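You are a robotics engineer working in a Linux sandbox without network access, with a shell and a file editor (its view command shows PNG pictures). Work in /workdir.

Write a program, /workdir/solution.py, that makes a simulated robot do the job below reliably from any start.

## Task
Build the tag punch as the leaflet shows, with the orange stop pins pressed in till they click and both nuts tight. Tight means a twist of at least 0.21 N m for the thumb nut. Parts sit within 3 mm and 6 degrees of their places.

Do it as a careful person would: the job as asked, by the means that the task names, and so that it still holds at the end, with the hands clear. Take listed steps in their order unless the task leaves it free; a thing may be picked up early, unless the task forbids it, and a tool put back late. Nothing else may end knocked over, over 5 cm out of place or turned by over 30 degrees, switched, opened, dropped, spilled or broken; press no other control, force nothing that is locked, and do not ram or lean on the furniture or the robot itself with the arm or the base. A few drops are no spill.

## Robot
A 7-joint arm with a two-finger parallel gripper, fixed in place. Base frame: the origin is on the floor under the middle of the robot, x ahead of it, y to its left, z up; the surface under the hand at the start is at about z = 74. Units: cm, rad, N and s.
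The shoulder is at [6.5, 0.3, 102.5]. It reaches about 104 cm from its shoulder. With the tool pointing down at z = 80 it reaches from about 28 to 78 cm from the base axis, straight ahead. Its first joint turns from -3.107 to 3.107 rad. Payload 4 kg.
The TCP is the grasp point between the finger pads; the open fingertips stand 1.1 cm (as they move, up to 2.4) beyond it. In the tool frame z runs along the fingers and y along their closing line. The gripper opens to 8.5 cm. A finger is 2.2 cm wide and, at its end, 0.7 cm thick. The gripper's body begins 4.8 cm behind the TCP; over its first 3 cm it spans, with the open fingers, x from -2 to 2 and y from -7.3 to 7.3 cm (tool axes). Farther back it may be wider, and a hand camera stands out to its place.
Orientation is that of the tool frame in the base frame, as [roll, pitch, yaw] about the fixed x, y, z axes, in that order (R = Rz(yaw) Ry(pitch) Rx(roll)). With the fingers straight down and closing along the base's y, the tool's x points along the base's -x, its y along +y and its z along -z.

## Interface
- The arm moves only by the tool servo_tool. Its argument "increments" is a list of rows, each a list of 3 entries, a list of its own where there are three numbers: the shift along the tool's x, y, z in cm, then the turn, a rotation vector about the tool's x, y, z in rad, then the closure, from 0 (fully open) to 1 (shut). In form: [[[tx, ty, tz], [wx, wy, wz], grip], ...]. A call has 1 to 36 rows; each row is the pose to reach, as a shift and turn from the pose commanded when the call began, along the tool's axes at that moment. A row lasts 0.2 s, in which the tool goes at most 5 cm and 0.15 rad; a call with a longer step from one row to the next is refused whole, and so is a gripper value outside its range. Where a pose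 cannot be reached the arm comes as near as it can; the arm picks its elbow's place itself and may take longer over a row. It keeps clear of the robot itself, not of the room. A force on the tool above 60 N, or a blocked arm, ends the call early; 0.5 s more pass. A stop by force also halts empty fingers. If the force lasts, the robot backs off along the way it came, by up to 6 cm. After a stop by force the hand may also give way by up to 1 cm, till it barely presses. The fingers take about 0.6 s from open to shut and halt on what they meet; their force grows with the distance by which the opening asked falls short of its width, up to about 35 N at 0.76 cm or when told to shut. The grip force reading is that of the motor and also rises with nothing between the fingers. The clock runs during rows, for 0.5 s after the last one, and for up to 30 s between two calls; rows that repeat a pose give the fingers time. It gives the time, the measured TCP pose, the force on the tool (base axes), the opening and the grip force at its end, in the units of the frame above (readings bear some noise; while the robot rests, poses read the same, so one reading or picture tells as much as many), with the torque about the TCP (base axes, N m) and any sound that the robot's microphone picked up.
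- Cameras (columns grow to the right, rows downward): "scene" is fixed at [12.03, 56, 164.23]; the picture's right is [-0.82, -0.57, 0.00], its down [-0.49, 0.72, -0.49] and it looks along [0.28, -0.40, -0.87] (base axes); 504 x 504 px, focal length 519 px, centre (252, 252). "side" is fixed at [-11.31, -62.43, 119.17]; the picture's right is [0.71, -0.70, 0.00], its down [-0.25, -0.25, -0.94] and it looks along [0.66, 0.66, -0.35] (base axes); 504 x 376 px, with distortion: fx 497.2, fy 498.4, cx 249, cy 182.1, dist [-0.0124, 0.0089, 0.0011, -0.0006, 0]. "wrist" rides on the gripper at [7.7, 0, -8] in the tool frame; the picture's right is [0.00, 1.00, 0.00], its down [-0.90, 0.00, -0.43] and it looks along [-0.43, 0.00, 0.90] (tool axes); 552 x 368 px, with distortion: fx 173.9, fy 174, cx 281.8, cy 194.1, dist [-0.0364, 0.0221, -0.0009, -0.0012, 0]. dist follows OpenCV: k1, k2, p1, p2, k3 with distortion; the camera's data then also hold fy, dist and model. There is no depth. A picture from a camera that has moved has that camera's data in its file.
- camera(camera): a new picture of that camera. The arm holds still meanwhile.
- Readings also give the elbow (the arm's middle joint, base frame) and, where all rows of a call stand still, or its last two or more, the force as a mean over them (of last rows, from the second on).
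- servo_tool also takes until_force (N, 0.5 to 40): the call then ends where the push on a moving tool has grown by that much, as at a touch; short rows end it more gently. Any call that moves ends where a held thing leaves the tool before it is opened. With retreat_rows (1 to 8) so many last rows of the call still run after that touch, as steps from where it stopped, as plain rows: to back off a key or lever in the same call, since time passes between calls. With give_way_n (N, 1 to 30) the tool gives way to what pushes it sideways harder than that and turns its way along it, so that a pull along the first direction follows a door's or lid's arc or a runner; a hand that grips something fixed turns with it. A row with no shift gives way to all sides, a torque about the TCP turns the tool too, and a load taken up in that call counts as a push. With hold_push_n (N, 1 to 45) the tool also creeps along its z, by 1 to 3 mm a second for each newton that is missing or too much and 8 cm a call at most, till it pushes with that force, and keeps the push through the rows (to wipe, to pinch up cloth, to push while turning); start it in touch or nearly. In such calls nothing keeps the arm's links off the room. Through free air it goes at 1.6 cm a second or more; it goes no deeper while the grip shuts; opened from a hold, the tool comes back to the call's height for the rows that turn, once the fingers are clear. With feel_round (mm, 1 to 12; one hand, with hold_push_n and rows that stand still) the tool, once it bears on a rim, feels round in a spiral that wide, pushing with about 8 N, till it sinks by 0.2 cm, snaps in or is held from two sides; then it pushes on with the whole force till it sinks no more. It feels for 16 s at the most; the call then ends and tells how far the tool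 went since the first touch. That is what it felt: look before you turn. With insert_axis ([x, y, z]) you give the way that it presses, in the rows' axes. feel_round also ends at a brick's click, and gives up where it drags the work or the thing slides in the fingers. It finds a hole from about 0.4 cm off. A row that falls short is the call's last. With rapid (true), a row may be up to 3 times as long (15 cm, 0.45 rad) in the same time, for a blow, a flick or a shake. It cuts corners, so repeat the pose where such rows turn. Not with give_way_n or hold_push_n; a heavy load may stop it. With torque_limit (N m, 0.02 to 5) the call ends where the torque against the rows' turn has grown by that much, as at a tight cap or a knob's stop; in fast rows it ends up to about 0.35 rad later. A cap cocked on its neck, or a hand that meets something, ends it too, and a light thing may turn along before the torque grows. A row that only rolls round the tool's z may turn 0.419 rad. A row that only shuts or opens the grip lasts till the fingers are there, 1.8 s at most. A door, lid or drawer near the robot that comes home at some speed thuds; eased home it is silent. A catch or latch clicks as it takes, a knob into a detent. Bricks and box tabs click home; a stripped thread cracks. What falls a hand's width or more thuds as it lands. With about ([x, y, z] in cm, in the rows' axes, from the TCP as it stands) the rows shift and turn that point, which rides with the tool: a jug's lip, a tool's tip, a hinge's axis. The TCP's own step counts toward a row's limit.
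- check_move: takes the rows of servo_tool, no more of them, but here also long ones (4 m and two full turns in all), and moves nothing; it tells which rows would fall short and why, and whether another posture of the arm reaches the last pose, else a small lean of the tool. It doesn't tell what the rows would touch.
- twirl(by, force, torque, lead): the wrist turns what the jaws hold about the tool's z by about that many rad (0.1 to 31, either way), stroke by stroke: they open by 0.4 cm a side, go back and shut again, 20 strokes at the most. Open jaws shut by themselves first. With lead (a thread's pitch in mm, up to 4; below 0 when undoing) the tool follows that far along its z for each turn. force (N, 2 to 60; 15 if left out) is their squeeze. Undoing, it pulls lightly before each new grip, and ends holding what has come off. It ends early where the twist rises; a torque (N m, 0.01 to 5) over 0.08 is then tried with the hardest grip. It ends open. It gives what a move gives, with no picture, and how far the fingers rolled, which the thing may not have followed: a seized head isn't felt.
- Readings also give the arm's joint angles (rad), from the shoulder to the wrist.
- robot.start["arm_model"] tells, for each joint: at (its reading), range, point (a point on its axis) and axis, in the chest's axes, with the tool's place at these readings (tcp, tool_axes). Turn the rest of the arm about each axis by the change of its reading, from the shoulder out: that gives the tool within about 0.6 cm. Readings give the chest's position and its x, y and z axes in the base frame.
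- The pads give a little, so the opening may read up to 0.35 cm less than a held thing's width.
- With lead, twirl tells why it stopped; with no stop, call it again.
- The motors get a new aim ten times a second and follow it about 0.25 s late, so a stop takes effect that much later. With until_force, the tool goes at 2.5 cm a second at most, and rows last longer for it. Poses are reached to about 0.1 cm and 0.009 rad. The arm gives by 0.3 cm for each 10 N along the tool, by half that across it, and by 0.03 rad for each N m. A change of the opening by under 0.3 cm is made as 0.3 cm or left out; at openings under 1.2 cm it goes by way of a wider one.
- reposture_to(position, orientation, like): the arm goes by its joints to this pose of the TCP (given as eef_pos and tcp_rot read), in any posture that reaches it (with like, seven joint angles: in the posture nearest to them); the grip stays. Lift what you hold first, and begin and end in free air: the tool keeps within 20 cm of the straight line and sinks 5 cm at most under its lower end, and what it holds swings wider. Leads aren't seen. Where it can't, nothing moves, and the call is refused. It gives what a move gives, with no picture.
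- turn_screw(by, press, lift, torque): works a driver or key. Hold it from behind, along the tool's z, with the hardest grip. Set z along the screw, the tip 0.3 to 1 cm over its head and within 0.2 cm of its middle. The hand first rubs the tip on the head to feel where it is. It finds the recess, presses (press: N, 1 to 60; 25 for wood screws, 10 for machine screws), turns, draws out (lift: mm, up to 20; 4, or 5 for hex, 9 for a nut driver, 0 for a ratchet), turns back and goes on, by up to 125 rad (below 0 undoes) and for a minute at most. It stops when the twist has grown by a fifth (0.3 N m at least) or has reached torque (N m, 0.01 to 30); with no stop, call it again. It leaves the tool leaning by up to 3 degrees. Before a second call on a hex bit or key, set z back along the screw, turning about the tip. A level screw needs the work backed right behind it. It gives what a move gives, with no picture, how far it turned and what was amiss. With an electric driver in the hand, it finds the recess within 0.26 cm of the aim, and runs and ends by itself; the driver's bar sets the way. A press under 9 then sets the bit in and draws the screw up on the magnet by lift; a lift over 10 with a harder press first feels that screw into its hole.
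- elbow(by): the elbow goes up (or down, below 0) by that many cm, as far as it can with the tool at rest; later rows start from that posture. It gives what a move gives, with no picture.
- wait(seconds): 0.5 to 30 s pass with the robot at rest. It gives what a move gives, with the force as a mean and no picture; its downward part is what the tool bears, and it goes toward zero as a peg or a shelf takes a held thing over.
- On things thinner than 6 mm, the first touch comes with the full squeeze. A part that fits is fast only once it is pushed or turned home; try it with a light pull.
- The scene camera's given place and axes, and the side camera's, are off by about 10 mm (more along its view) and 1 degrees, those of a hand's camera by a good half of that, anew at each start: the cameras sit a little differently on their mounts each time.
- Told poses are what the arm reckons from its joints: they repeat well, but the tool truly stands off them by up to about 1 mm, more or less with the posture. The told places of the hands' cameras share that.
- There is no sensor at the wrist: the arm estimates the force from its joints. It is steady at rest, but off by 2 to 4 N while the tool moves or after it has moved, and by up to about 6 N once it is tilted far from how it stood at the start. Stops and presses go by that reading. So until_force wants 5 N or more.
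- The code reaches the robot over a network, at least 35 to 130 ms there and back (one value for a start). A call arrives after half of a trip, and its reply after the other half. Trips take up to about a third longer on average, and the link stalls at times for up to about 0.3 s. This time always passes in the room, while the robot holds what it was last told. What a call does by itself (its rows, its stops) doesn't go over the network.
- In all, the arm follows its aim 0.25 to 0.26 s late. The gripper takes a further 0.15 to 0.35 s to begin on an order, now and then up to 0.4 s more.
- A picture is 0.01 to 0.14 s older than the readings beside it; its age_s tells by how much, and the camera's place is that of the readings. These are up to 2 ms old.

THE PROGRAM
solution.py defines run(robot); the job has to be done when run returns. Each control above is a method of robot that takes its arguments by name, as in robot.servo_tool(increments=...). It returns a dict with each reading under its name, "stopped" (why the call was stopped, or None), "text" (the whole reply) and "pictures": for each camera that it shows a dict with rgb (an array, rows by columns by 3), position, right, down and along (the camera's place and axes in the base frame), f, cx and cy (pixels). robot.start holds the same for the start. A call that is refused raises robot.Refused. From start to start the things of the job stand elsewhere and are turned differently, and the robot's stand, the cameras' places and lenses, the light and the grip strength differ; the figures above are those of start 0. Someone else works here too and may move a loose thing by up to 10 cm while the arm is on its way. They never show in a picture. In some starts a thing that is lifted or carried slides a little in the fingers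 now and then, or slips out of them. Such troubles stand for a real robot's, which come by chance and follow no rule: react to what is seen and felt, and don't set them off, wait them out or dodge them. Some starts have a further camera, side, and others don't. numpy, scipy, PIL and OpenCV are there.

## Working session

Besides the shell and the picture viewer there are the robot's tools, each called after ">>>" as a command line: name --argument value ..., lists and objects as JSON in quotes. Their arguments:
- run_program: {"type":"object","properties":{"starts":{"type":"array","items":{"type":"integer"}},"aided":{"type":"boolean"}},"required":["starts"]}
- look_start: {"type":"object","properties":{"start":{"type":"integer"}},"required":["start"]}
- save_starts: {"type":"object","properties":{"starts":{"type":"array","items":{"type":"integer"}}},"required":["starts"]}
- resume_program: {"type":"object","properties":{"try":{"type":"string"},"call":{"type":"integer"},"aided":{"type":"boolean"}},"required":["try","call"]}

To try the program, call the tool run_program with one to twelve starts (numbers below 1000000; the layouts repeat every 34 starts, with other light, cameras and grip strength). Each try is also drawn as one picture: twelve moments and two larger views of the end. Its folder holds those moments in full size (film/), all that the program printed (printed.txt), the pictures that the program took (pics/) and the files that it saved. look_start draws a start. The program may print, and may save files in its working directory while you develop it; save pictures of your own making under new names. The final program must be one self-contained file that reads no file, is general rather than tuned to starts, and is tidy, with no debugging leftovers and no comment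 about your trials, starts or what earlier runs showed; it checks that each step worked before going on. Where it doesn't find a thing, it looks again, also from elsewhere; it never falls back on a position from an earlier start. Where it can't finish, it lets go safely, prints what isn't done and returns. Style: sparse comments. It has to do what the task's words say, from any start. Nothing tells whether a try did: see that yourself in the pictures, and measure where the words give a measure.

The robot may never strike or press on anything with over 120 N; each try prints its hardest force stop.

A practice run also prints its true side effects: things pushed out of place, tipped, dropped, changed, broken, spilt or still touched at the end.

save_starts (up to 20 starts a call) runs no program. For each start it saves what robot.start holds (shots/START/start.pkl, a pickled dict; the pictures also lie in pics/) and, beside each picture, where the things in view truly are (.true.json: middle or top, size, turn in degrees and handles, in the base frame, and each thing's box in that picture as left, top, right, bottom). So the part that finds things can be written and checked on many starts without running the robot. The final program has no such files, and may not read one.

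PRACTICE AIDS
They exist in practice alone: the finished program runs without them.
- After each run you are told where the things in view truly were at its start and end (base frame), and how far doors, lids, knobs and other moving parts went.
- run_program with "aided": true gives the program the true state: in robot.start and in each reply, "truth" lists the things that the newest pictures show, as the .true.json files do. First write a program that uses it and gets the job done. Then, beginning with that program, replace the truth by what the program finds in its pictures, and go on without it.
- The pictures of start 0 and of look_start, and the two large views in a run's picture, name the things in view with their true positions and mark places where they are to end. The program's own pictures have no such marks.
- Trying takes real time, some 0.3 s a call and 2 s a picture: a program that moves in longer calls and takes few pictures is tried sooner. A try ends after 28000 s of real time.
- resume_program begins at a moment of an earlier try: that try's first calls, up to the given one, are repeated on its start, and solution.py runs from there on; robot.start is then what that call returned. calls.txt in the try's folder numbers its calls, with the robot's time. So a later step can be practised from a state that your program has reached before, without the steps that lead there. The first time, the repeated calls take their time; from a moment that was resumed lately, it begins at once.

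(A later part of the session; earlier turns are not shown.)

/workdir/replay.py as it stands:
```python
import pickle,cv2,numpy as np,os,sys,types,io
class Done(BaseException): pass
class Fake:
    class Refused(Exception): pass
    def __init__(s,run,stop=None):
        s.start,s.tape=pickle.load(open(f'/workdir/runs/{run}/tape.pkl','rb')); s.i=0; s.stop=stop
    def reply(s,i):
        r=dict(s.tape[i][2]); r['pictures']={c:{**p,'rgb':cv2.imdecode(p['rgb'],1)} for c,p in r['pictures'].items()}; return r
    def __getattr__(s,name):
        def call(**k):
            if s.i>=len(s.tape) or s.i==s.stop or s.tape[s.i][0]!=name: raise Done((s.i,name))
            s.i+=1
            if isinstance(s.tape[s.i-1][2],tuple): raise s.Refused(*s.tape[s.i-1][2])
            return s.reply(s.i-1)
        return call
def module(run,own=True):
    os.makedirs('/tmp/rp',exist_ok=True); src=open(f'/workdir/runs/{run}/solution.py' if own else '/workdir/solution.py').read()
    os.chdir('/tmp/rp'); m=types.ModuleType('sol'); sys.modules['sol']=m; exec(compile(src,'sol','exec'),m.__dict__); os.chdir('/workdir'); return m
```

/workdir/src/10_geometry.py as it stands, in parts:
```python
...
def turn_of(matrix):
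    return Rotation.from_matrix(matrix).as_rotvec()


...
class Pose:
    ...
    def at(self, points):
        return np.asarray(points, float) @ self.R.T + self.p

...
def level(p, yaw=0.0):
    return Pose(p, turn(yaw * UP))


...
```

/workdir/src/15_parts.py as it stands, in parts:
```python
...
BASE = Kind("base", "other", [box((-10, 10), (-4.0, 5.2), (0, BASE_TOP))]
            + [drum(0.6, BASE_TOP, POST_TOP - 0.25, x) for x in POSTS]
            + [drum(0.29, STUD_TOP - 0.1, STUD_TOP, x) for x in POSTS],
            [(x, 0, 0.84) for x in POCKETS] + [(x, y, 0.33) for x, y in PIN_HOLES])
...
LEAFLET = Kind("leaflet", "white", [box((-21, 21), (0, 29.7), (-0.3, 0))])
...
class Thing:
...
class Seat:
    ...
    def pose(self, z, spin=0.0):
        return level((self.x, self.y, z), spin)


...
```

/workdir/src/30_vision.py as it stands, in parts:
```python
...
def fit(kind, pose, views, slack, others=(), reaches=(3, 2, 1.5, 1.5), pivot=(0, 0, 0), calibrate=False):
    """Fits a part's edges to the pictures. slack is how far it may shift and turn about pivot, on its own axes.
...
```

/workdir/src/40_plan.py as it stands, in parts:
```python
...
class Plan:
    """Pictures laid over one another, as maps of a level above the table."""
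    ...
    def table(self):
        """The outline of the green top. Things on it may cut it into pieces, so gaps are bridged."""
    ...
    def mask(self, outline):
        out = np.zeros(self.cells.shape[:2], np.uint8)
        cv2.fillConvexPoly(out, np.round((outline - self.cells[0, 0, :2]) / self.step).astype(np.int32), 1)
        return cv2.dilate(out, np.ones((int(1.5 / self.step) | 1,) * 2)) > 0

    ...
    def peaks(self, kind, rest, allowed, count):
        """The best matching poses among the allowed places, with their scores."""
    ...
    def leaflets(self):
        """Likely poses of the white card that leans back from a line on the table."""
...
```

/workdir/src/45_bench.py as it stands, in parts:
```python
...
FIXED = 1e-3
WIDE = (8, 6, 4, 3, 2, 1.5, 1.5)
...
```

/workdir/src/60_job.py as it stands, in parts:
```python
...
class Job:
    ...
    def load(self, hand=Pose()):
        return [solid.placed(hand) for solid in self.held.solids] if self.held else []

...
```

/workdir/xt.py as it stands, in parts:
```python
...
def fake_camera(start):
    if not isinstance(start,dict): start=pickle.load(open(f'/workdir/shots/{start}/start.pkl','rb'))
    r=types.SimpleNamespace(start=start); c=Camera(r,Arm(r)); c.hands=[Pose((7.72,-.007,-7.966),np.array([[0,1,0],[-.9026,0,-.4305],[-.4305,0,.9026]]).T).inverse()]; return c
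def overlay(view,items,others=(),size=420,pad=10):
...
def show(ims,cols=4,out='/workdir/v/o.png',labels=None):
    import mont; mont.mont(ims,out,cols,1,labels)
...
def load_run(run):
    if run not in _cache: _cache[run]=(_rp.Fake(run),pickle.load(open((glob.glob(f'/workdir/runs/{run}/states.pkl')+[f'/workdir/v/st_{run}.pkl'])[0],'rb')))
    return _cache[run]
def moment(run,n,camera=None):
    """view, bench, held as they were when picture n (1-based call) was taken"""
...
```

```bash
cd /workdir && cat build.py dev.py dev_quick.py dev_drops.py xt.py t39.py t51.py lg.py ed.py t49.py; ls runs | tail -30
```

```text
import glob,sys
mode=sys.argv[1] if len(sys.argv)>1 else ''
s=''.join(open(f).read() for f in sorted(glob.glob('/workdir/src/[1-8]*.py')))
if mode=='final': s=''.join(l for l in s.splitlines(True) if not l.rstrip().endswith('#D'))
else: s+=open('/workdir/dev.py').read()+(open(f'/workdir/dev_{mode}.py').read() if mode else '')
compile(s,'solution.py','exec'); open('/workdir/solution.py','w').write(s); print(mode or 'dev',len(s.splitlines()),'lines')

# ---- development harness
import pickle as _pickle, traceback as _tb, time as _time
np.set_printoptions(precision=3, suppress=True, linewidth=170)
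_log = open("log.txt", "w"); _snaps = []; _tape = []
def note(*a, **k): print(*a, **k, file=_log, flush=True)
def extra(L):
    return [l[:200] for l in L['text'].split('\n') if l.split(':')[0] not in ('t','eef_pos','tcp_rot','wrist_force','ft_torque','opening','gripper_force','joint angles','elbow','chest position','chest axes') and not l.startswith('joints allow')]
def snap(view, kind, pose, others, size=150, pad=12):
    u = view.project(view.edges(kind, pose, others)[0])
    c = view.project(pose.at(kind.body.frame.p)[None])[0]
    r = int(max(20, np.abs(u - c).max() + pad if len(u) else 0)); S = size / (2 * r)
    M = np.array([[S, 0, size / 2 - S * c[0]], [0, S, size / 2 - S * c[1]]])
    im = cv2.warpAffine(np.clip(255 * (view.image[..., ::-1] / 255) ** .8, 0, 255).astype(np.uint8), M, (size, size), flags=cv2.INTER_CUBIC)
    for w in u @ M[:, :2].T + M[:, 2]:
        if 0 <= w.min() and w.max() < size - 1: im[int(round(w[1])), int(round(w[0]))] = (255, 0, 255)
    cv2.putText(im, str(getattr(view, 'n', '')), (2, 12), 0, .4, (0, 255, 255), 1); _snaps.append(im)
class _Tape:
    def __init__(s, robot): s._r = robot; s.start = robot.start; s.Refused = robot.Refused; s.n = 0
    def __getattr__(s, name):
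        def call(**k):
            inj = False
            if name == 'servo_tool' and _drop[0] is not None and len(k['increments']) > 1:
                rows = k['increments']
                if _drop[0] < len(rows):
                    n = _drop[0]; g = max(0, 1 - (_J[0].arm.opening + 1.6) / 8.5)
                    k = dict(increments=rows[:n] + [[a, b, g] for a, b, _ in (rows + rows[-1:] * 2)[n:n + 3]]); _drop[0] = None; inj = True
                else: _drop[0] -= len(rows)
            try: r = getattr(s._r, name)(**k)
            except s.Refused as e: _tape.append((name, k, e.args)); note("REFUSED", name, e); raise
            if inj: r = dict(r); r['stopped'] = 'injected drop'; r['text'] += '\nleft: injected'; _J[0].arm.closure = g
            keep = dict(r); keep['pictures'] = {c: {**p, 'rgb': cv2.imencode('.png', np.asarray(p['rgb']))[1]} for c, p in r.get('pictures', {}).items()}
            _tape.append((name, k, keep))
            if name != 'camera':
                x = [l for l in extra(r) if l.strip()]
                if any('heard' in l or 'reach' in l or 'left' in l for l in x) or (r['stopped'] and name != 'twirl' and 'until_force' not in k): note('{#%d' % len(_tape), *x, end='} ')
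            return r
        return call
_look = Camera.look
def _look2(self, *a):
    v = _look(self, *a); v.n = len(_tape); j = _J[0]; b = j.bench; P = lambda p: (p.p.copy(), p.R.copy())
    _states[v.n] = dict(mount=P(j.camera.mount), to_hand=P(j.camera.to_hand), base=b.base and P(b.base.pose), leaflet=b.leaflet and P(b.leaflet.pose), outline=b.outline, clutter=b.clutter, held=j.held and (j.held.kind.name, P(j.held.pose)), opening=j.arm.opening, fitted=[(t.kind.name, P(t.pose)) for t in b.fitted], loose=[(t.kind.name, P(t.pose)) for t in b.loose])
    return v
_states = {}; _J = [None]; _drop = [None]; _init = Job.__init__
def _init2(s, r): _J[0] = s; _init(s, r)
Job.__init__ = _init2
Camera.look = _look2
_run = run
def run(robot):
    t0 = _time.time()
    try: _run(_Tape(robot))
    except Exception: note(_tb.format_exc()); print(_tb.format_exc()[-400:])
    finally:
        note('\nEND real %.0f s, calls %d' % (_time.time() - t0, len(_tape)))
        _pickle.dump((robot.start, _tape), open('tape.pkl', 'wb')); _pickle.dump(_snaps, open('snaps.pkl', 'wb')); _pickle.dump(_states, open('states.pkl', 'wb'))
_SIG = {0: [12.03, 56.0, 164.23], 1: [63.21, -36.69, 148.88], 2: [40.22, -23.82, 167.94], 3: [-2.1, 71.96, 163.16], 4: [-16.23, 34.62, 166.87], 5: [66.82, -35.15, 136.95], 6: [37.06, -34.59, 157.76], 7: [69.06, -11.52, 169.62], 8: [-75.62, 57.87, 155.75], 9: [49.82, -29.99, 153.52], 10: [-39.98, 51.31, 139.27], 11: [58.96, -40.76, 188.69], 12: [-35.85, 57.8, 156.79], 13: [62.16, -19.03, 152.54], 14: [11.9, -26.58, 219.37], 15: [25.57, -68.14, 160.15], 16: [10.45, -79.93, 193.23], 17: [15.83, 83.93, 136.41], 18: [50.54, -28.41, 144.36], 19: [55.36, -23.83, 165.42], 20: [57.87, -38.87, 149.35], 21: [-71.19, 60.13, 156.6], 22: [-42.28, 79.11, 176.92], 23: [-48.56, 51.77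, 141.55], 24: [-25.79, 67.01, 157.24], 25: [-36.27, 60.91, 190.57], 26: [-34.83, 65.47, 152.12], 27: [74.1, -50.3, 180.91], 28: [-58.24, 65.25, 167.89], 29: [-19.95, 47.31, 146.68], 30: [-56.57, 74.63, 177.74], 31: [64.25, -39.31, 143.26], 32: [-52.23, 45.64, 160.31], 33: [-35.67, 63.49, 160.92]}
def start_of(robot): return min(_SIG, key=lambda s: np.abs(np.array(_SIG[s]) - robot.start["pictures"]["scene"]["position"]).sum())

Job.tighten = lambda s: None

Job.tighten = lambda s: None
_normal = _run
def _run(robot):
    rng = np.random.default_rng(int(abs(np.sum(robot.start["pictures"]["scene"]["position"])) * 1000) + SEED)
    odds = {BUTTON: .17, PIN: .3, COLLAR: .15, SPRING: .2, PUNCH: .3, WASHER: .3, NUT: .25}
    chosen = {seat for seat in SEATS if rng.random() < odds.get(seat.kind, .2)}
    line, thread, lower = Arm.line, Job.thread, Job.lower_and_open
    def armed(arm, goal, step=2.5, *a, **k):
        job = _J[0]
        if job.held and step == .6 and job.todo[0] in chosen:
            chosen.discard(job.todo[0]); _drop[0] = int(rng.integers(2, 8) if rng.random() < .3 else rng.integers(8, 26)); note('INJECT', _drop[0], end=' ')
        return line(arm, goal, step, *a, **k)
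    def disarmed(f):
        def g(*a, **k): _drop[0] = None; return f(*a, **k)
        return g
    Arm.line, Job.thread, Job.lower_and_open, Job.recover = armed, disarmed(thread), disarmed(lower), disarmed(Job.recover)
    import builtins; said = []; globals()['print'] = lambda *a, **k: builtins.print(*a, **k) if k else said.append(a[0])
    _normal(robot); builtins.print(len(said) - 1, 'setbacks;', said[-1][:60])
SEED = 1
import glob,pickle,sys,types
for _f in sorted(glob.glob('/workdir/src/[1-8]*.py')): exec(compile(open(_f).read(),_f,'exec'))
sys.path.insert(0,'/workdir')
note=print
def snap(*a): pass
np.set_printoptions(precision=3,suppress=True,linewidth=170)
def extra(L):
    return [l[:200] for l in L['text'].split('\n') if l.split(':')[0] not in ('t','eef_pos','tcp_rot','wrist_force','ft_torque','opening','gripper_force','joint angles','elbow','chest position','chest axes') and not l.startswith('joints allow')]
def fake_camera(start):
    if not isinstance(start,dict): start=pickle.load(open(f'/workdir/shots/{start}/start.pkl','rb'))
    r=types.SimpleNamespace(start=start); c=Camera(r,Arm(r)); c.hands=[Pose((7.72,-.007,-7.966),np.array([[0,1,0],[-.9026,0,-.4305],[-.4305,0,.9026]]).T).inverse()]; return c
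def overlay(view,items,others=(),size=420,pad=10):
    U=[view.project(view.edges(k,p,others)[0]) for k,p in items]; u=np.vstack(U)
    if not len(u): return np.zeros((50,50,3),np.uint8)
    lo=np.clip(u.min(0)-pad,0,None).astype(int); hi=np.minimum(u.max(0)+pad,[552,368]).astype(int)
    S=min(12,size/max(hi-lo))
    im=np.clip(255*(view.image[lo[1]:hi[1],lo[0]:hi[0],::-1]/255)**.8,0,255).astype(np.uint8)
    im=cv2.resize(im,None,fx=S,fy=S,interpolation=cv2.INTER_CUBIC)
    for w in (u-lo+.5)*S: cv2.circle(im,(int(w[0]),int(w[1])),1,(255,0,255),-1)
    return im
def show(ims,cols=4,out='/workdir/v/o.png',labels=None):
    import mont; mont.mont(ims,out,cols,1,labels)
import replay as _rp
_cache={}
def KIND(name): return next(v for v in globals().values() if isinstance(v,Kind) and v.name==name)
def load_run(run):
    if run not in _cache: _cache[run]=(_rp.Fake(run),pickle.load(open((glob.glob(f'/workdir/runs/{run}/states.pkl')+[f'/workdir/v/st_{run}.pkl'])[0],'rb')))
    return _cache[run]
def moment(run,n,camera=None):
    """view, bench, held as they were when picture n (1-based call) was taken"""
    f,st=load_run(run); e=st[n]
    if camera is None: camera=fake_camera(f.start); camera.hands=[Pose(*e['to_hand'])]; camera.mount=Pose(*e['mount'])
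    held=e['held'] and Thing(KIND(e['held'][0]),Pose(*e['held'][1]))
    v=View(f.reply(n-1)['pictures']['wrist'],camera,e['opening']); v.n=n; v.load=[s.placed(v.hand) for s in held.solids] if held else []
    b=Bench(); b.outline=e['outline']; b.clutter=e['clutter']
    if e['base']: b.base=Thing(BASE,Pose(*e['base'])); b.leaflet=Thing(LEAFLET,Pose(*e['leaflet']))
    b.fitted=[Thing(KIND(k),Pose(*p)) for k,p in e['fitted']]; b.loose=[Thing(KIND(k),Pose(*p)) for k,p in e['loose']]
    return v,b,held
# first surveys of all recorded layouts: outline + stock vs truth
from t23 import *
import xt,os,json
from multiprocessing import Pool
from t7 import true_things
def first_views(run):
    f,st=load_run(run); ns=sorted(st)[:14]
    cam=fake_camera(f.start); cam.hands=[Pose(*st[ns[-1]]['to_hand'])]
    V=[moment(run,n,cam)[0] for n in ns]
    close=[v for v in V[10:] if v.hand.p[2]<100]
    return f,cam,V[:10],close
def runs():
    R={}
    for d in sorted(glob.glob('runs/02[1-9]_start*')+glob.glob('runs/03[0-9]_start*')):
        b=os.path.basename(d)
        if os.path.exists(d+'/states.pkl') or os.path.exists(f'v/st_{b}.pkl'): R.setdefault(int(b.split('start')[1])%34,b)
    return R
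def one(run):
    xt.note=lambda *a,**k:None
    f,cam,V,close=first_views(run)
    plan=Plan(V,(35,10),85,.5); g,_=plan.layer('green',0)
    im=cv2.cvtColor((g*255).astype(np.uint8),cv2.COLOR_GRAY2BGR)
    o=plan.table(); cv2.polylines(im,[np.round((o-plan.cells[0,0,:2])/.5).astype(np.int32)],True,(0,0,255),2)
    xt._cache.clear()
    return cv2.resize(im[::-1].copy(),None,fx=.55,fy=.55,interpolation=cv2.INTER_AREA)
if __name__=='__main__':
    R=runs(); print(sorted(R))
    with Pool(2) as p: ims=p.map(one,[R[k] for k in sorted(R)],1)
    show(ims,7,labels=[str(k) for k in sorted(R)])
from t39 import *
import os
def one(run):
    xt.note=lambda *a,**k:None
    try: f,cam,V,close=first_views(run)
    except Exception as e: return run+' '+repr(e)
    b=Bench(); g=Plan(V,(35,10),85,.5).leaflets()[0]
    try: b.lay_out(V); b.refit_base(V+close,calibrate=True)
    except Setback as e: return f'{run} {e}'
    p=b.leaflet.pose; s=fit(LEAFLET,p,V,[FIXED]*6,(),(1.5,))[1]
    q,s2=fit(LEAFLET,p,V,[1,.5,.5,.02,FIXED,.03],(),WIDE); xt._cache.clear()
    return '%s guess %s %.2f -> %s %.2f tilt %.3f sup %.2f | %s %.2f sup %.2f rel base %s'%(run,g.p.round(1),g.yaw,p.p.round(1),p.yaw,p.tilt,s,(q.p-p.p).round(1),q.yaw-p.yaw,s2,np.round(np.arctan2(p.p[1],p.p[0])-p.yaw,2))
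if __name__=='__main__':
    R=list(runs().values())+[os.path.basename(d) for d in sorted(glob.glob('runs/025_start*'))]
    with Pool(2) as p:
        for l in p.imap(one,list(dict.fromkeys(R))): print(l)
import sys,re
t=open(f'/workdir/runs/{sys.argv[1]}/log.txt').read()
blocks=re.split(r'\n(?=[a-z ]+ t\d+ #\d+ )',t)
pat=sys.argv[2] if len(sys.argv)>2 else 'SETBACK|Trace'
W=int(sys.argv[3]) if len(sys.argv)>3 else 1500
for b in blocks:
    if re.search(pat,b): print(b.strip()[:W]); print()
def sub(f,*pairs):
    f='/workdir/src/'+f if '/' not in f else f
    s=open(f).read()
    for a,b in zip(pairs[::2],pairs[1::2]):
        assert s.count(a)==1,(f,a,s.count(a)); s=s.replace(a,b)
    open(f,'w').write(s)
def cut(f,a,b,new):
    f='/workdir/src/'+f
    s=open(f).read(); i=s.index(a); j=s.index(b,i) if b else len(s)
    open(f,'w').write(s[:i]+new+s[j:])
from t34 import *
# run:n:x,y,z[:r] crops
ims=[]
for a in sys.argv[1:]:
    run,ns,c,*r=a.split(':'); c=[float(x) for x in c.split(',')]
    f,st=load_run(run); lo,hi=(list(map(int,ns.split('-')))*2)[:2] if '-' not in ns else map(int,ns.split('-'))
    for n in sorted(st):
        if lo<=n<=hi:
            im=crop(moment(run,n)[0],c,float(r[0]) if r else 45,200); cv2.putText(im,str(n),(2,12),0,.45,(0,255,255),1); ims.append(im)
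show(ims,8)
024_start29
024_start30
024_start31
024_start32
024_start33
024_start8
025_start36
025_start37
025_start41
025_start44
025_start48
025_start51
025_start54
025_start55
025_start56
025_start58
025_start60
025_start67
026_start34
026_start35
026_start38
026_start39
026_start40
026_start43
026_start47
026_start50
026_start52
026_start53
026_start57
026_start59
```

```bash
cd /workdir && head -c 1500 runs/026_start50/log.txt; ls runs/026_start50 runs/026_start50/film | head -40; grep -h "^recover t0" runs/02[4-6]*/log.txt | cut -c1-140
```

```text
recover t0 #0 base [0.6, 0.37, 0.38, 0.38, 0.23, 0.27, 0.18, 0.19, 0.28, 0.29] [50.312 -1.13  74.008] 2.975

  SETBACK #22 the base is not to be seen []

recover t27 #22 base [0.49, 0.34, 0.33, 0.32, 0.31, 0.32, 0.28, 0.26, 0.18, 0.18] [50.442 -1.499 74.008] 2.97

  SETBACK #44 the base is not to be seen []

recover t61 #44 base [0.58, 0.33, 0.36, 0.36, 0.28, 0.31, 0.25, 0.32, 0.2, 0.17] [50.274 -1.38  74.006] 2.973

  SETBACK #66 the base is not to be seen []

recover t95 #66 base [0.59, 0.38, 0.38, 0.35, 0.24, 0.23, 0.29, 0.29, 0.24, 0.27] [50.336 -1.117 74.007] 2.977

  SETBACK #88 the base is not to be seen []

recover t129 #88 base [0.51, 0.33, 0.34, 0.38, 0.27, 0.34, 0.27, 0.26, 0.25, 0.28] [50.238 -1.647 74.007] 2.963

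  SETBACK #110 the base is not to be seen []

recover t163 #110 base [0.55, 0.37, 0.36, 0.35, 0.26, 0.3, 0.26, 0.33, 0.28, 0.29] [50.263 -1.244 74.006] 2.976

  SETBACK #132 the base is not to be seen []

recover t194 #132 base [0.6, 0.38, 0.39, 0.43, 0.27, 0.22, 0.28, 0.28, 0.22, 0.23] [50.314 -1.247 74.008] 2.974

  SETBACK #154 the base is not to be seen []

recover t225 #154 base [0.49, 0.35, 0.31, 0.29, 0.28, 0.28, 0.23, 0.26, 0.23, 0.19] [50.293 -1.679 74.008] 2.963

  SETBACK #176 the base is not to be seen []

END real 308 s, calls 177
runs/026_start50:
calls.txt
film
film.png
log.txt
pics
printed.txt
snaps.pkl
solution.py
states.pkl
tape.pkl

runs/026_start50/film:
00_0s.png
01_19s.png
02_39s.png
03_58s.png
04_78s.png
05_102s.png
06_123s.png
07_143s.png
08_172s.png
09_201s.png
10_238s.png
11_266s.png
recover t0 #0 base [0.5, 0.93, 0.29, 0.28, 0.23, 0.22, 0.27, 0.39, 0.24, 0.22] [25.609 36.16  73.993] -0.771
recover t0 #0 unwind [-0.649, 0.604, -1.192, 1.274, 0.557, 1.609, 2.697]
recover t0 #0 base [0.45, 0.94, 0.25, 0.25, 0.14, 0.13, 0.2, 0.19, 0.42, 0.4] [39.29  46.712 73.973] -0.741
recover t0 #0 unwind [-0.527, 0.44, -1.222, 1.431, 0.41, 1.552, 2.473]
recover t0 #0 base [0.48, 0.92, 0.32, 0.3, 0.25, 0.24, 0.21, 0.21, 0.21, 0.2] [59.118  7.184 73.991] -1.578
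recover t0 #0 unwind [-0.59, 0.408, -1.136, 1.478, 0.37, 1.491, 2.597]
recover t0 #0 unwind [-0.81, 0.424, -1.183, 1.482, 0.393, 1.494, 2.773]
recover t0 #0 base [0.37, 0.91, 0.25, 0.26, 0.17, 0.19, 0.2, 0.22, 0.12, 0.15] [47.052 51.233 73.971] -0.671
recover t0 #0 unwind [-0.202, 0.443, -0.848, 1.33, 0.326, 1.506, 2.525]
recover t0 #0 base [0.48, 0.94, 0.25, 0.24, 0.21, 0.21, 0.21, 0.32, 0.17, 0.17] [34.136 47.034 73.975] -0.665
recover t0 #0 unwind [-0.518, 0.599, -1.189, 1.281, 0.55, 1.604, 2.564]
recover t0 #0 base [0.47, 0.93, 0.34, 0.32, 0.27, 0.24, 0.27, 0.29, 0.16, 0.16] [34.964 52.706 74.006] -0.785
recover t0 #0 unwind [-0.344, 0.579, -0.979, 1.194, 0.473, 1.593, 2.604]
recover t0 #0 base [0.49, 0.93, 0.23, 0.26, 0.16, 0.19, 0.28, 0.27, 0.19, 0.2] [34.911 38.501 73.99 ] -0.784
recover t0 #0 base [0.89, 0.49, 0.43, 0.4, 0.3, 0.28, 0.26, 0.22, 0.24, 0.23] [42.737 42.841 73.996] 1.322
recover t0 #0 base [0.49, 0.91, 0.27, 0.0, 0.24, 0.22, 0.22, 0.22, 0.12, 0.08] [19.865 45.811 74.001] -0.705
recover t0 #0 unwind [-0.358, 0.401, -1.094, 1.471, 0.356, 1.484, 2.409]
recover t0 #0 base [0.92, 0.55, 0.26, 0.22, 0.2, 0.2, 0.27, 0.36, 0.22, 0.2] [26.851 45.081 73.998] 2.507
recover t0 #0 unwind [-0.41, 0.351, -0.974, 1.429, 0.29, 1.511, 2.59]
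recover t0 #0 base [0.6, 0.37, 0.38, 0.38, 0.23, 0.27, 0.18, 0.19, 0.28, 0.29] [50.312 -1.13  74.008] 2.975
recover t0 #0 base [0.93, 0.47, 0.23, 0.25, 0.2, 0.25, 0.32, 0.33, 0.32, 0.31] [30.03  48.222 73.995] 0.896
recover t0 #0 base [0.5, 0.93, 0.23, 0.22, 0.28, 0.26, 0.18, 0.21, 0.23, 0.22] [29.717 38.44  73.99 ] -2.434
recover t0 #0 base [0.39, 0.93, 0.25, 0.3, 0.35, 0.34, 0.37, 0.41, 0.28, 0.31] [35.028 38.398 73.989] -0.786
recover t0 #0 base [0.49, 0.92, 0.46, 0.36, 0.12, 0.12, 0.2, 0.2, 0.2, 0.21] [37.716 39.338 73.991] -0.73
```

```bash
cd /workdir && cat > t54.py <<'E'
from t39 import *
run=sys.argv[1]
f,st=load_run(run); ns=sorted(st)[:10]
cam=fake_camera(f.start); cam.hands=[Pose(*st[ns[-1]]['to_hand'])]
V=[moment(run,n,cam)[0] for n in ns]
plan=Plan(V,(35,10),85,.5); outline,L=plan.table(),plan.leaflets()
plan=Plan(V,(35,10),85,.5,Thing(LEAFLET,L[0]).solids)
G=[level(pose.at(BASE.centre*(1,1,0)),pose.yaw+flip)*Pose(BASE.centre*(-1,-1,0)) for _,pose in plan.peaks(BASE,Pose(),plan.mask(outline),5) for flip in (0,np.pi)]
best=None
for g in G:
    cam.mount=Pose()
    p,s=fit(BASE,g,V,[.5,.5,.01,FIXED,FIXED,.03],(),WIDE,calibrate=True)
    p2,s2=fit(BASE,p,V,[.5,.5,.01,FIXED,FIXED,.03],(),WIDE,calibrate=True)
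    print(g.p.round(1),round(g.yaw,2),p.p.round(2),round(p.yaw,3),round(s,2),'|',p2.p.round(2),round(p2.yaw,3),round(s2,2),cam.mount.p,turn_of(cam.mount.R))
    if best is None or s2>best[0]: best=s2,p2,cam.mount
cam.mount=best[2]
show([overlay(v,[(BASE,best[1])],size=380) for v in V],4)
E
python3 t54.py 026_start50
```

```text
[50. -1. 74.] 2.99 [50.31 -1.13 74.01] 2.975 0.59 | [50.32 -1.13 74.02] 2.974 0.59 [-0.337  0.116  0.467] [0.008 0.006 0.007]
[49.8 -2.2 74. ] -0.15 [50.03 -2.5  74.01] -0.166 0.36 | [50.25 -2.31 74.01] -0.163 0.38 [-0.228  0.787  0.556] [0.024 0.001 0.01 ]
[ 77.5 -74.5  74. ] 3.12 [ 79.57 -77.59  74.  ] 3.13 0.4 | [ 80.21 -78.22  74.  ] 3.126 0.42 [-3.032 -2.784  0.412] [0.017 0.049 0.032]
[ 77.5 -75.7  74. ] -0.02 [ 79.49 -78.86  74.  ] -0.013 0.38 | [ 80.41 -79.27  74.  ] -0.015 0.4 [-3.396 -3.081  0.514] [0.014 0.052 0.032]
[ 38.5 -15.   74. ] 0.0 [ 39.17 -14.6   74.  ] 0.015 0.26 | [ 39.04 -14.3   74.  ] 0.019 0.24 [-3.009 -1.279 -0.313] [-0.021  0.036 -0.018]
[ 38.5 -13.8  74. ] 3.14 [ 38.11 -14.32  74.  ] 3.125 0.27 | [ 39.23 -14.73  74.  ] 3.096 0.33 [ 3.515  1.466 -1.382] [ 0.039 -0.051 -0.006]
[74.5 17.  74. ] 0.13 [73.73 17.59 74.  ] 0.134 0.18 | [73.6  17.67 74.  ] 0.136 0.19 [-0.503  0.103  0.526] [-0.009  0.001 -0.011]
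[74.3 18.2 74. ] -3.01 [72.68 19.23 74.  ] -3.013 0.18 | [72.45 19.38 74.  ] -3.016 0.18 [-1.915  1.299  1.046] [-0.002  0.01  -0.025]
[42.5 25.5 74. ] 0.0 [42.69 26.85 74.  ] 0.068 0.28 | [42.76 27.38 74.  ] 0.103 0.27 [-2.304 -2.057 -0.896] [-0.024  0.024 -0.023]
[42.5 26.7 74. ] 3.14 [42.42 28.36 74.  ] -3.09 0.29 | [42.2  29.19 74.  ] -3.129 0.29 [-2.433 -2.079 -0.409] [-0.034  0.023 -0.02 ]
```

View /workdir/v/o.png

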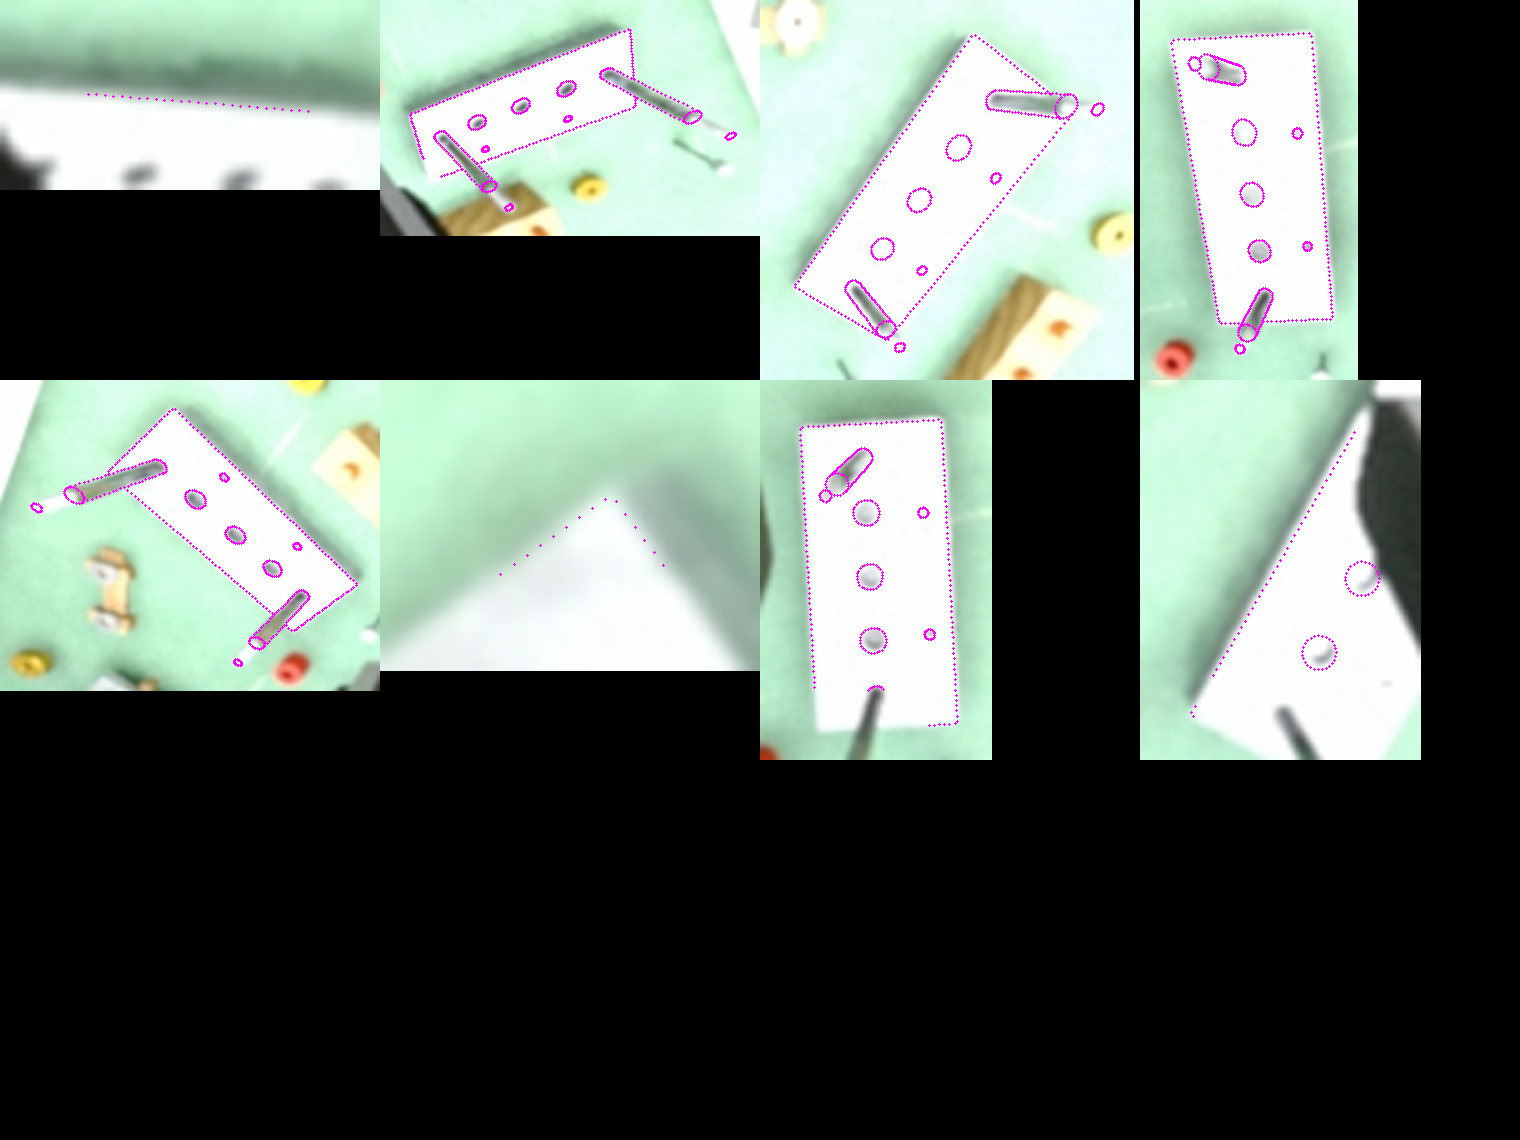

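```bash
cd /workdir && cat > t55.py <<'E'
from t39 import *
run=sys.argv[1]
f,st=load_run(run); ns=[int(x) for x in sys.argv[2:]] or sorted(st)[:6]
ims=[np.asarray(f.reply(n-1)['pictures']['wrist']['rgb'])[...,::-1].copy() for n in ns]
show(ims,3,labels=[str(n) for n in ns])
E
python3 t55.py 026_start50 4 6 8 14 16 18; ls shots | wc -l; ls shots | tr '\n' ' '
```

```text
34
0 1 10 11 12 13 14 15 16 17 18 19 2 20 21 22 23 24 25 26 27 28 29 3 30 31 32 33 4 5 6 7 8 9 
```

View /workdir/v/o.png

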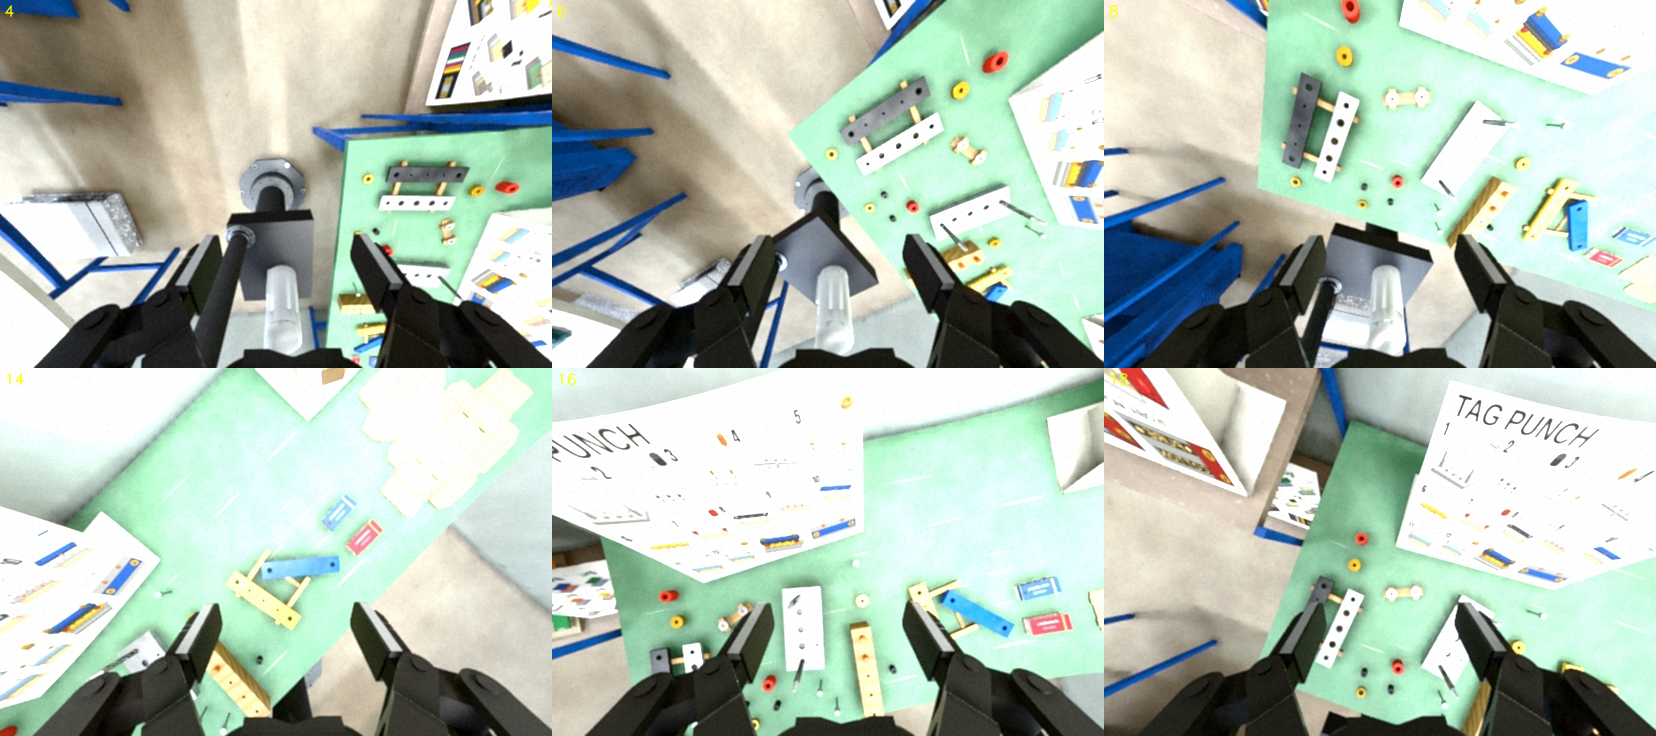

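>>> save_starts --starts '[50,1000,1001,1002,1003,1004,1005,1006,1007,1008,1009,1010,1011,1012,1013,1014,1015,1016,1017,1018]'

```text
shots/50: start.pkl, pics/000_scene.true.json, pics/000_wrist.true.json, pics/000_side.true.json
shots/1000: start.pkl, pics/000_scene.true.json, pics/000_wrist.true.json, pics/000_side.true.json
shots/1001: start.pkl, pics/000_scene.true.json, pics/000_wrist.true.json, pics/000_side.true.json
shots/1002: start.pkl, pics/000_scene.true.json, pics/000_wrist.true.json, pics/000_side.true.json
shots/1003: start.pkl, pics/000_scene.true.json, pics/000_wrist.true.json, pics/000_side.true.json
shots/1004: start.pkl, pics/000_scene.true.json, pics/000_wrist.true.json, pics/000_side.true.json
shots/1005: start.pkl, pics/000_scene.true.json, pics/000_wrist.true.json, pics/000_side.true.json
shots/1006: start.pkl, pics/000_scene.true.json, pics/000_wrist.true.json, pics/000_side.true.json
shots/1007: start.pkl, pics/000_scene.true.json, pics/000_wrist.true.json, pics/000_side.true.json
shots/1008: start.pkl, pics/000_scene.true.json, pics/000_wrist.true.json, pics/000_side.true.json
shots/1009: start.pkl, pics/000_scene.true.json, pics/000_wrist.true.json, pics/000_side.true.json
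shots/1010: start.pkl, pics/000_scene.true.json, pics/000_wrist.true.json, pics/000_side.true.json
shots/1011: start.pkl, pics/000_scene.true.json, pics/000_wrist.true.json, pics/000_side.true.json
shots/1012: start.pkl, pics/000_scene.true.json, pics/000_wrist.true.json, pics/000_side.true.json
shots/1013: start.pkl, pics/000_scene.true.json, pics/000_wrist.true.json, pics/000_side.true.json
shots/1014: start.pkl, pics/000_scene.true.json, pics/000_wrist.true.json, pics/000_side.true.json
shots/1015: start.pkl, pics/000_scene.true.json, pics/000_wrist.true.json, pics/000_side.true.json
shots/1016: start.pkl, pics/000_scene.true.json, pics/000_wrist.true.json, pics/000_side.true.json
shots/1017: start.pkl, pics/000_scene.true.json, pics/000_wrist.true.json, pics/000_side.true.json
shots/1018: start.pkl, pics/000_scene.true.json, pics/000_wrist.true.json, pics/000_side.true.json
```

>>> save_starts --starts '[1019,1020,1021,1022,1023,1024,1025,1026,1027,1028,1029,1030,1031,1032,1033,1034,1035,1036,1037,1038]'

```text
shots/1019: start.pkl, pics/000_scene.true.json, pics/000_wrist.true.json, pics/000_side.true.json
shots/1020: start.pkl, pics/000_scene.true.json, pics/000_wrist.true.json, pics/000_side.true.json
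shots/1021: start.pkl, pics/000_scene.true.json, pics/000_wrist.true.json, pics/000_side.true.json
shots/1022: start.pkl, pics/000_scene.true.json, pics/000_wrist.true.json, pics/000_side.true.json
shots/1023: start.pkl, pics/000_scene.true.json, pics/000_wrist.true.json, pics/000_side.true.json
shots/1024: start.pkl, pics/000_scene.true.json, pics/000_wrist.true.json, pics/000_side.true.json
shots/1025: start.pkl, pics/000_scene.true.json, pics/000_wrist.true.json, pics/000_side.true.json
shots/1026: start.pkl, pics/000_scene.true.json, pics/000_wrist.true.json, pics/000_side.true.json
shots/1027: start.pkl, pics/000_scene.true.json, pics/000_wrist.true.json, pics/000_side.true.json
shots/1028: start.pkl, pics/000_scene.true.json, pics/000_wrist.true.json, pics/000_side.true.json
shots/1029: start.pkl, pics/000_scene.true.json, pics/000_wrist.true.json, pics/000_side.true.json
shots/1030: start.pkl, pics/000_scene.true.json, pics/000_wrist.true.json, pics/000_side.true.json
shots/1031: start.pkl, pics/000_scene.true.json, pics/000_wrist.true.json, pics/000_side.true.json
shots/1032: start.pkl, pics/000_scene.true.json, pics/000_wrist.true.json, pics/000_side.true.json
shots/1033: start.pkl, pics/000_scene.true.json, pics/000_wrist.true.json, pics/000_side.true.json
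shots/1034: start.pkl, pics/000_scene.true.json, pics/000_wrist.true.json, pics/000_side.true.json
shots/1035: start.pkl, pics/000_scene.true.json, pics/000_wrist.true.json, pics/000_side.true.json
shots/1036: start.pkl, pics/000_scene.true.json, pics/000_wrist.true.json, pics/000_side.true.json
shots/1037: start.pkl, pics/000_scene.true.json, pics/000_wrist.true.json, pics/000_side.true.json
shots/1038: start.pkl, pics/000_scene.true.json, pics/000_wrist.true.json, pics/000_side.true.json
```

>>> save_starts --starts '[1039,1040,1041,1042,1043,1044,1045,1046,1047,1048,1049,1050,1051,1052,1053,1054,1055,1056,1057,1058]'

```text
shots/1039: start.pkl, pics/000_scene.true.json, pics/000_wrist.true.json, pics/000_side.true.json
shots/1040: start.pkl, pics/000_scene.true.json, pics/000_wrist.true.json, pics/000_side.true.json
shots/1041: start.pkl, pics/000_scene.true.json, pics/000_wrist.true.json, pics/000_side.true.json
shots/1042: start.pkl, pics/000_scene.true.json, pics/000_wrist.true.json, pics/000_side.true.json
shots/1043: start.pkl, pics/000_scene.true.json, pics/000_wrist.true.json, pics/000_side.true.json
shots/1044: start.pkl, pics/000_scene.true.json, pics/000_wrist.true.json, pics/000_side.true.json
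shots/1045: start.pkl, pics/000_scene.true.json, pics/000_wrist.true.json, pics/000_side.true.json
shots/1046: start.pkl, pics/000_scene.true.json, pics/000_wrist.true.json, pics/000_side.true.json
shots/1047: start.pkl, pics/000_scene.true.json, pics/000_wrist.true.json, pics/000_side.true.json
shots/1048: start.pkl, pics/000_scene.true.json, pics/000_wrist.true.json, pics/000_side.true.json
shots/1049: start.pkl, pics/000_scene.true.json, pics/000_wrist.true.json, pics/000_side.true.json
shots/1050: start.pkl, pics/000_scene.true.json, pics/000_wrist.true.json, pics/000_side.true.json
shots/1051: start.pkl, pics/000_scene.true.json, pics/000_wrist.true.json, pics/000_side.true.json
shots/1052: start.pkl, pics/000_scene.true.json, pics/000_wrist.true.json, pics/000_side.true.json
shots/1053: start.pkl, pics/000_scene.true.json, pics/000_wrist.true.json, pics/000_side.true.json
shots/1054: start.pkl, pics/000_scene.true.json, pics/000_wrist.true.json, pics/000_side.true.json
shots/1055: start.pkl, pics/000_scene.true.json, pics/000_wrist.true.json, pics/000_side.true.json
shots/1056: start.pkl, pics/000_scene.true.json, pics/000_wrist.true.json, pics/000_side.true.json
shots/1057: start.pkl, pics/000_scene.true.json, pics/000_wrist.true.json, pics/000_side.true.json
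shots/1058: start.pkl, pics/000_scene.true.json, pics/000_wrist.true.json, pics/000_side.true.json
```

>>> save_starts --starts '[1059,1060,1061,1062,1063,1064,1065,1066,1067,1068,1069,1070,1071,1072,1073,1074,1075,1076,1077,1078]'

```text
shots/1059: start.pkl, pics/000_scene.true.json, pics/000_wrist.true.json, pics/000_side.true.json
shots/1060: start.pkl, pics/000_scene.true.json, pics/000_wrist.true.json, pics/000_side.true.json
shots/1061: start.pkl, pics/000_scene.true.json, pics/000_wrist.true.json, pics/000_side.true.json
shots/1062: start.pkl, pics/000_scene.true.json, pics/000_wrist.true.json, pics/000_side.true.json
shots/1063: start.pkl, pics/000_scene.true.json, pics/000_wrist.true.json, pics/000_side.true.json
shots/1064: start.pkl, pics/000_scene.true.json, pics/000_wrist.true.json, pics/000_side.true.json
shots/1065: start.pkl, pics/000_scene.true.json, pics/000_wrist.true.json, pics/000_side.true.json
shots/1066: start.pkl, pics/000_scene.true.json, pics/000_wrist.true.json, pics/000_side.true.json
shots/1067: start.pkl, pics/000_scene.true.json, pics/000_wrist.true.json, pics/000_side.true.json
shots/1068: start.pkl, pics/000_scene.true.json, pics/000_wrist.true.json, pics/000_side.true.json
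shots/1069: start.pkl, pics/000_scene.true.json, pics/000_wrist.true.json, pics/000_side.true.json
shots/1070: start.pkl, pics/000_scene.true.json, pics/000_wrist.true.json, pics/000_side.true.json
shots/1071: start.pkl, pics/000_scene.true.json, pics/000_wrist.true.json, pics/000_side.true.json
shots/1072: start.pkl, pics/000_scene.true.json, pics/000_wrist.true.json, pics/000_side.true.json
shots/1073: start.pkl, pics/000_scene.true.json, pics/000_wrist.true.json, pics/000_side.true.json
shots/1074: start.pkl, pics/000_scene.true.json, pics/000_wrist.true.json, pics/000_side.true.json
shots/1075: start.pkl, pics/000_scene.true.json, pics/000_wrist.true.json, pics/000_side.true.json
shots/1076: start.pkl, pics/000_scene.true.json, pics/000_wrist.true.json, pics/000_side.true.json
shots/1077: start.pkl, pics/000_scene.true.json, pics/000_wrist.true.json, pics/000_side.true.json
shots/1078: start.pkl, pics/000_scene.true.json, pics/000_wrist.true.json, pics/000_side.true.json
```

```bash
cd /workdir && cat > t56.py <<'E'
from xt import *
import os
R=[]
for s in sorted(map(int,os.listdir('shots'))):
    st=pickle.load(open(f'shots/{s}/start.pkl','rb')); im=np.asarray(st['pictures']['wrist']['rgb']).astype(np.float32)
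    L=(im/255)**2.2; r,g,b=L.transpose(2,0,1)
    mat=(g>1.2*r)&(g>1.1*b)&(g>.02)
    m=np.median(im[mat],0) if mat.any() else np.zeros(3)
    hp=im[...,1]-cv2.GaussianBlur(im[...,1],(0,0),1.2)
    noise=np.median(np.abs(hp[cv2.erode(mat.astype(np.uint8),np.ones((7,7)))>0]))*1.48 if mat.mean()>.02 else 0
    R.append((m[1],s,m,mat.mean(),(im[...,1]>250).mean(),im.mean(),noise,im))
R.sort(key=lambda e:e[0])
for e in R[:12]+R[-16:]: print(e[1],e[1]%34,e[2],'mat %.2f sat %.3f mean %.0f noise %.1f'%e[3:7])
print('noise',[(e[1],round(e[6],1)) for e in sorted(R,key=lambda e:-e[6])[:8]])
print('r/g',[(e[1],round(e[2][0]/e[2][1],2)) for e in sorted(R,key=lambda e:e[2][0]/e[2][1])[::len(R)//8]])
print('b/g',[(e[1],round(e[2][2]/e[2][1],2)) for e in sorted(R,key=lambda e:e[2][2]/e[2][1])[::len(R)//8]])
S=R[:4]+R[-8:]
show([cv2.resize(e[-1][...,::-1].astype(np.uint8),None,fx=.7,fy=.7,interpolation=cv2.INTER_AREA) for e in S],4,labels=[str(e[1]) for e in S])
E
python3 t56.py
```

```text
1038 18 [69. 92. 67.] mat 0.31 sat 0.000 mean 78 noise 0.7
1019 33 [ 75. 103.  80.] mat 0.26 sat 0.000 mean 77 noise 1.2
1032 12 [ 71. 104.  83.] mat 0.37 sat 0.000 mean 76 noise 1.9
27 27 [ 77. 105.  74.] mat 0.40 sat 0.000 mean 82 noise 2.2
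1070 16 [ 76. 107.  81.] mat 0.48 sat 0.000 mean 84 noise 1.2
1074 20 [ 76. 108.  79.] mat 0.31 sat 0.000 mean 90 noise 0.8
1048 28 [ 81. 109.  82.] mat 0.41 sat 0.000 mean 85 noise 1.2
0 0 [ 79. 110.  86.] mat 0.54 sat 0.000 mean 85 noise 1.8
1055 1 [ 78. 110.  88.] mat 0.33 sat 0.000 mean 85 noise 0.9
1029 9 [ 80. 111.  86.] mat 0.39 sat 0.000 mean 95 noise 0.7
1006 20 [ 87. 112.  81.] mat 0.28 sat 0.000 mean 91 noise 0.8
1062 8 [ 77. 112.  89.] mat 0.27 sat 0.000 mean 86 noise 1.6
1039 19 [121. 156. 118.] mat 0.37 sat 0.025 mean 128 noise 1.4
1021 1 [125. 158. 121.] mat 0.27 sat 0.000 mean 118 noise 0.9
19 19 [121. 159. 130.] mat 0.31 sat 0.020 mean 123 noise 1.0
1020 0 [129. 161. 124.] mat 0.45 sat 0.006 mean 129 noise 0.8
1050 30 [116. 161. 134.] mat 0.30 sat 0.021 mean 120 noise 1.1
1057 3 [138. 164. 128.] mat 0.20 sat 0.000 mean 119 noise 0.9
4 4 [125. 166. 133.] mat 0.25 sat 0.001 mean 126 noise 1.0
1077 23 [130. 166. 124.] mat 0.25 sat 0.024 mean 128 noise 1.2
1037 17 [120. 167. 140.] mat 0.32 sat 0.000 mean 123 noise 0.9
1053 33 [130. 168. 132.] mat 0.29 sat 0.032 mean 123 noise 1.0
1000 14 [131. 172. 142.] mat 0.34 sat 0.001 mean 124 noise 1.8
1010 24 [120. 172. 145.] mat 0.16 sat 0.000 mean 117 noise 0.9
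1042 22 [133. 174. 135.] mat 0.24 sat 0.026 mean 130 noise 1.0
1033 13 [123. 176. 151.] mat 0.18 sat 0.030 mean 127 noise 1.0
1066 12 [157. 195. 153.] mat 0.18 sat 0.024 mean 124 noise 1.5
50 16 [189. 251. 211.] mat 0.22 sat 0.309 mean 180 noise 1.3
noise [(1004, np.float32(2.3)), (14, np.float32(2.2)), (27, np.float32(2.2)), (23, np.float32(2.1)), (1028, np.float32(2.1)), (11, np.float32(2.1)), (1040, np.float32(2.0)), (1058, np.float32(2.0))]
r/g [(1046, np.float32(0.67)), (12, np.float32(0.71)), (1050, np.float32(0.72)), (1041, np.float32(0.73)), (1064, np.float32(0.74)), (1038, np.float32(0.75)), (1076, np.float32(0.76)), (1006, np.float32(0.78)), (13, np.float32(0.84))]
b/g [(1051, np.float32(0.69)), (1007, np.float32(0.74)), (1018, np.float32(0.76)), (1017, np.float32(0.77)), (1049, np.float32(0.78)), (1062, np.float32(0.79)), (1040, np.float32(0.81)), (3, np.float32(0.82)), (1033, np.float32(0.86))]
```

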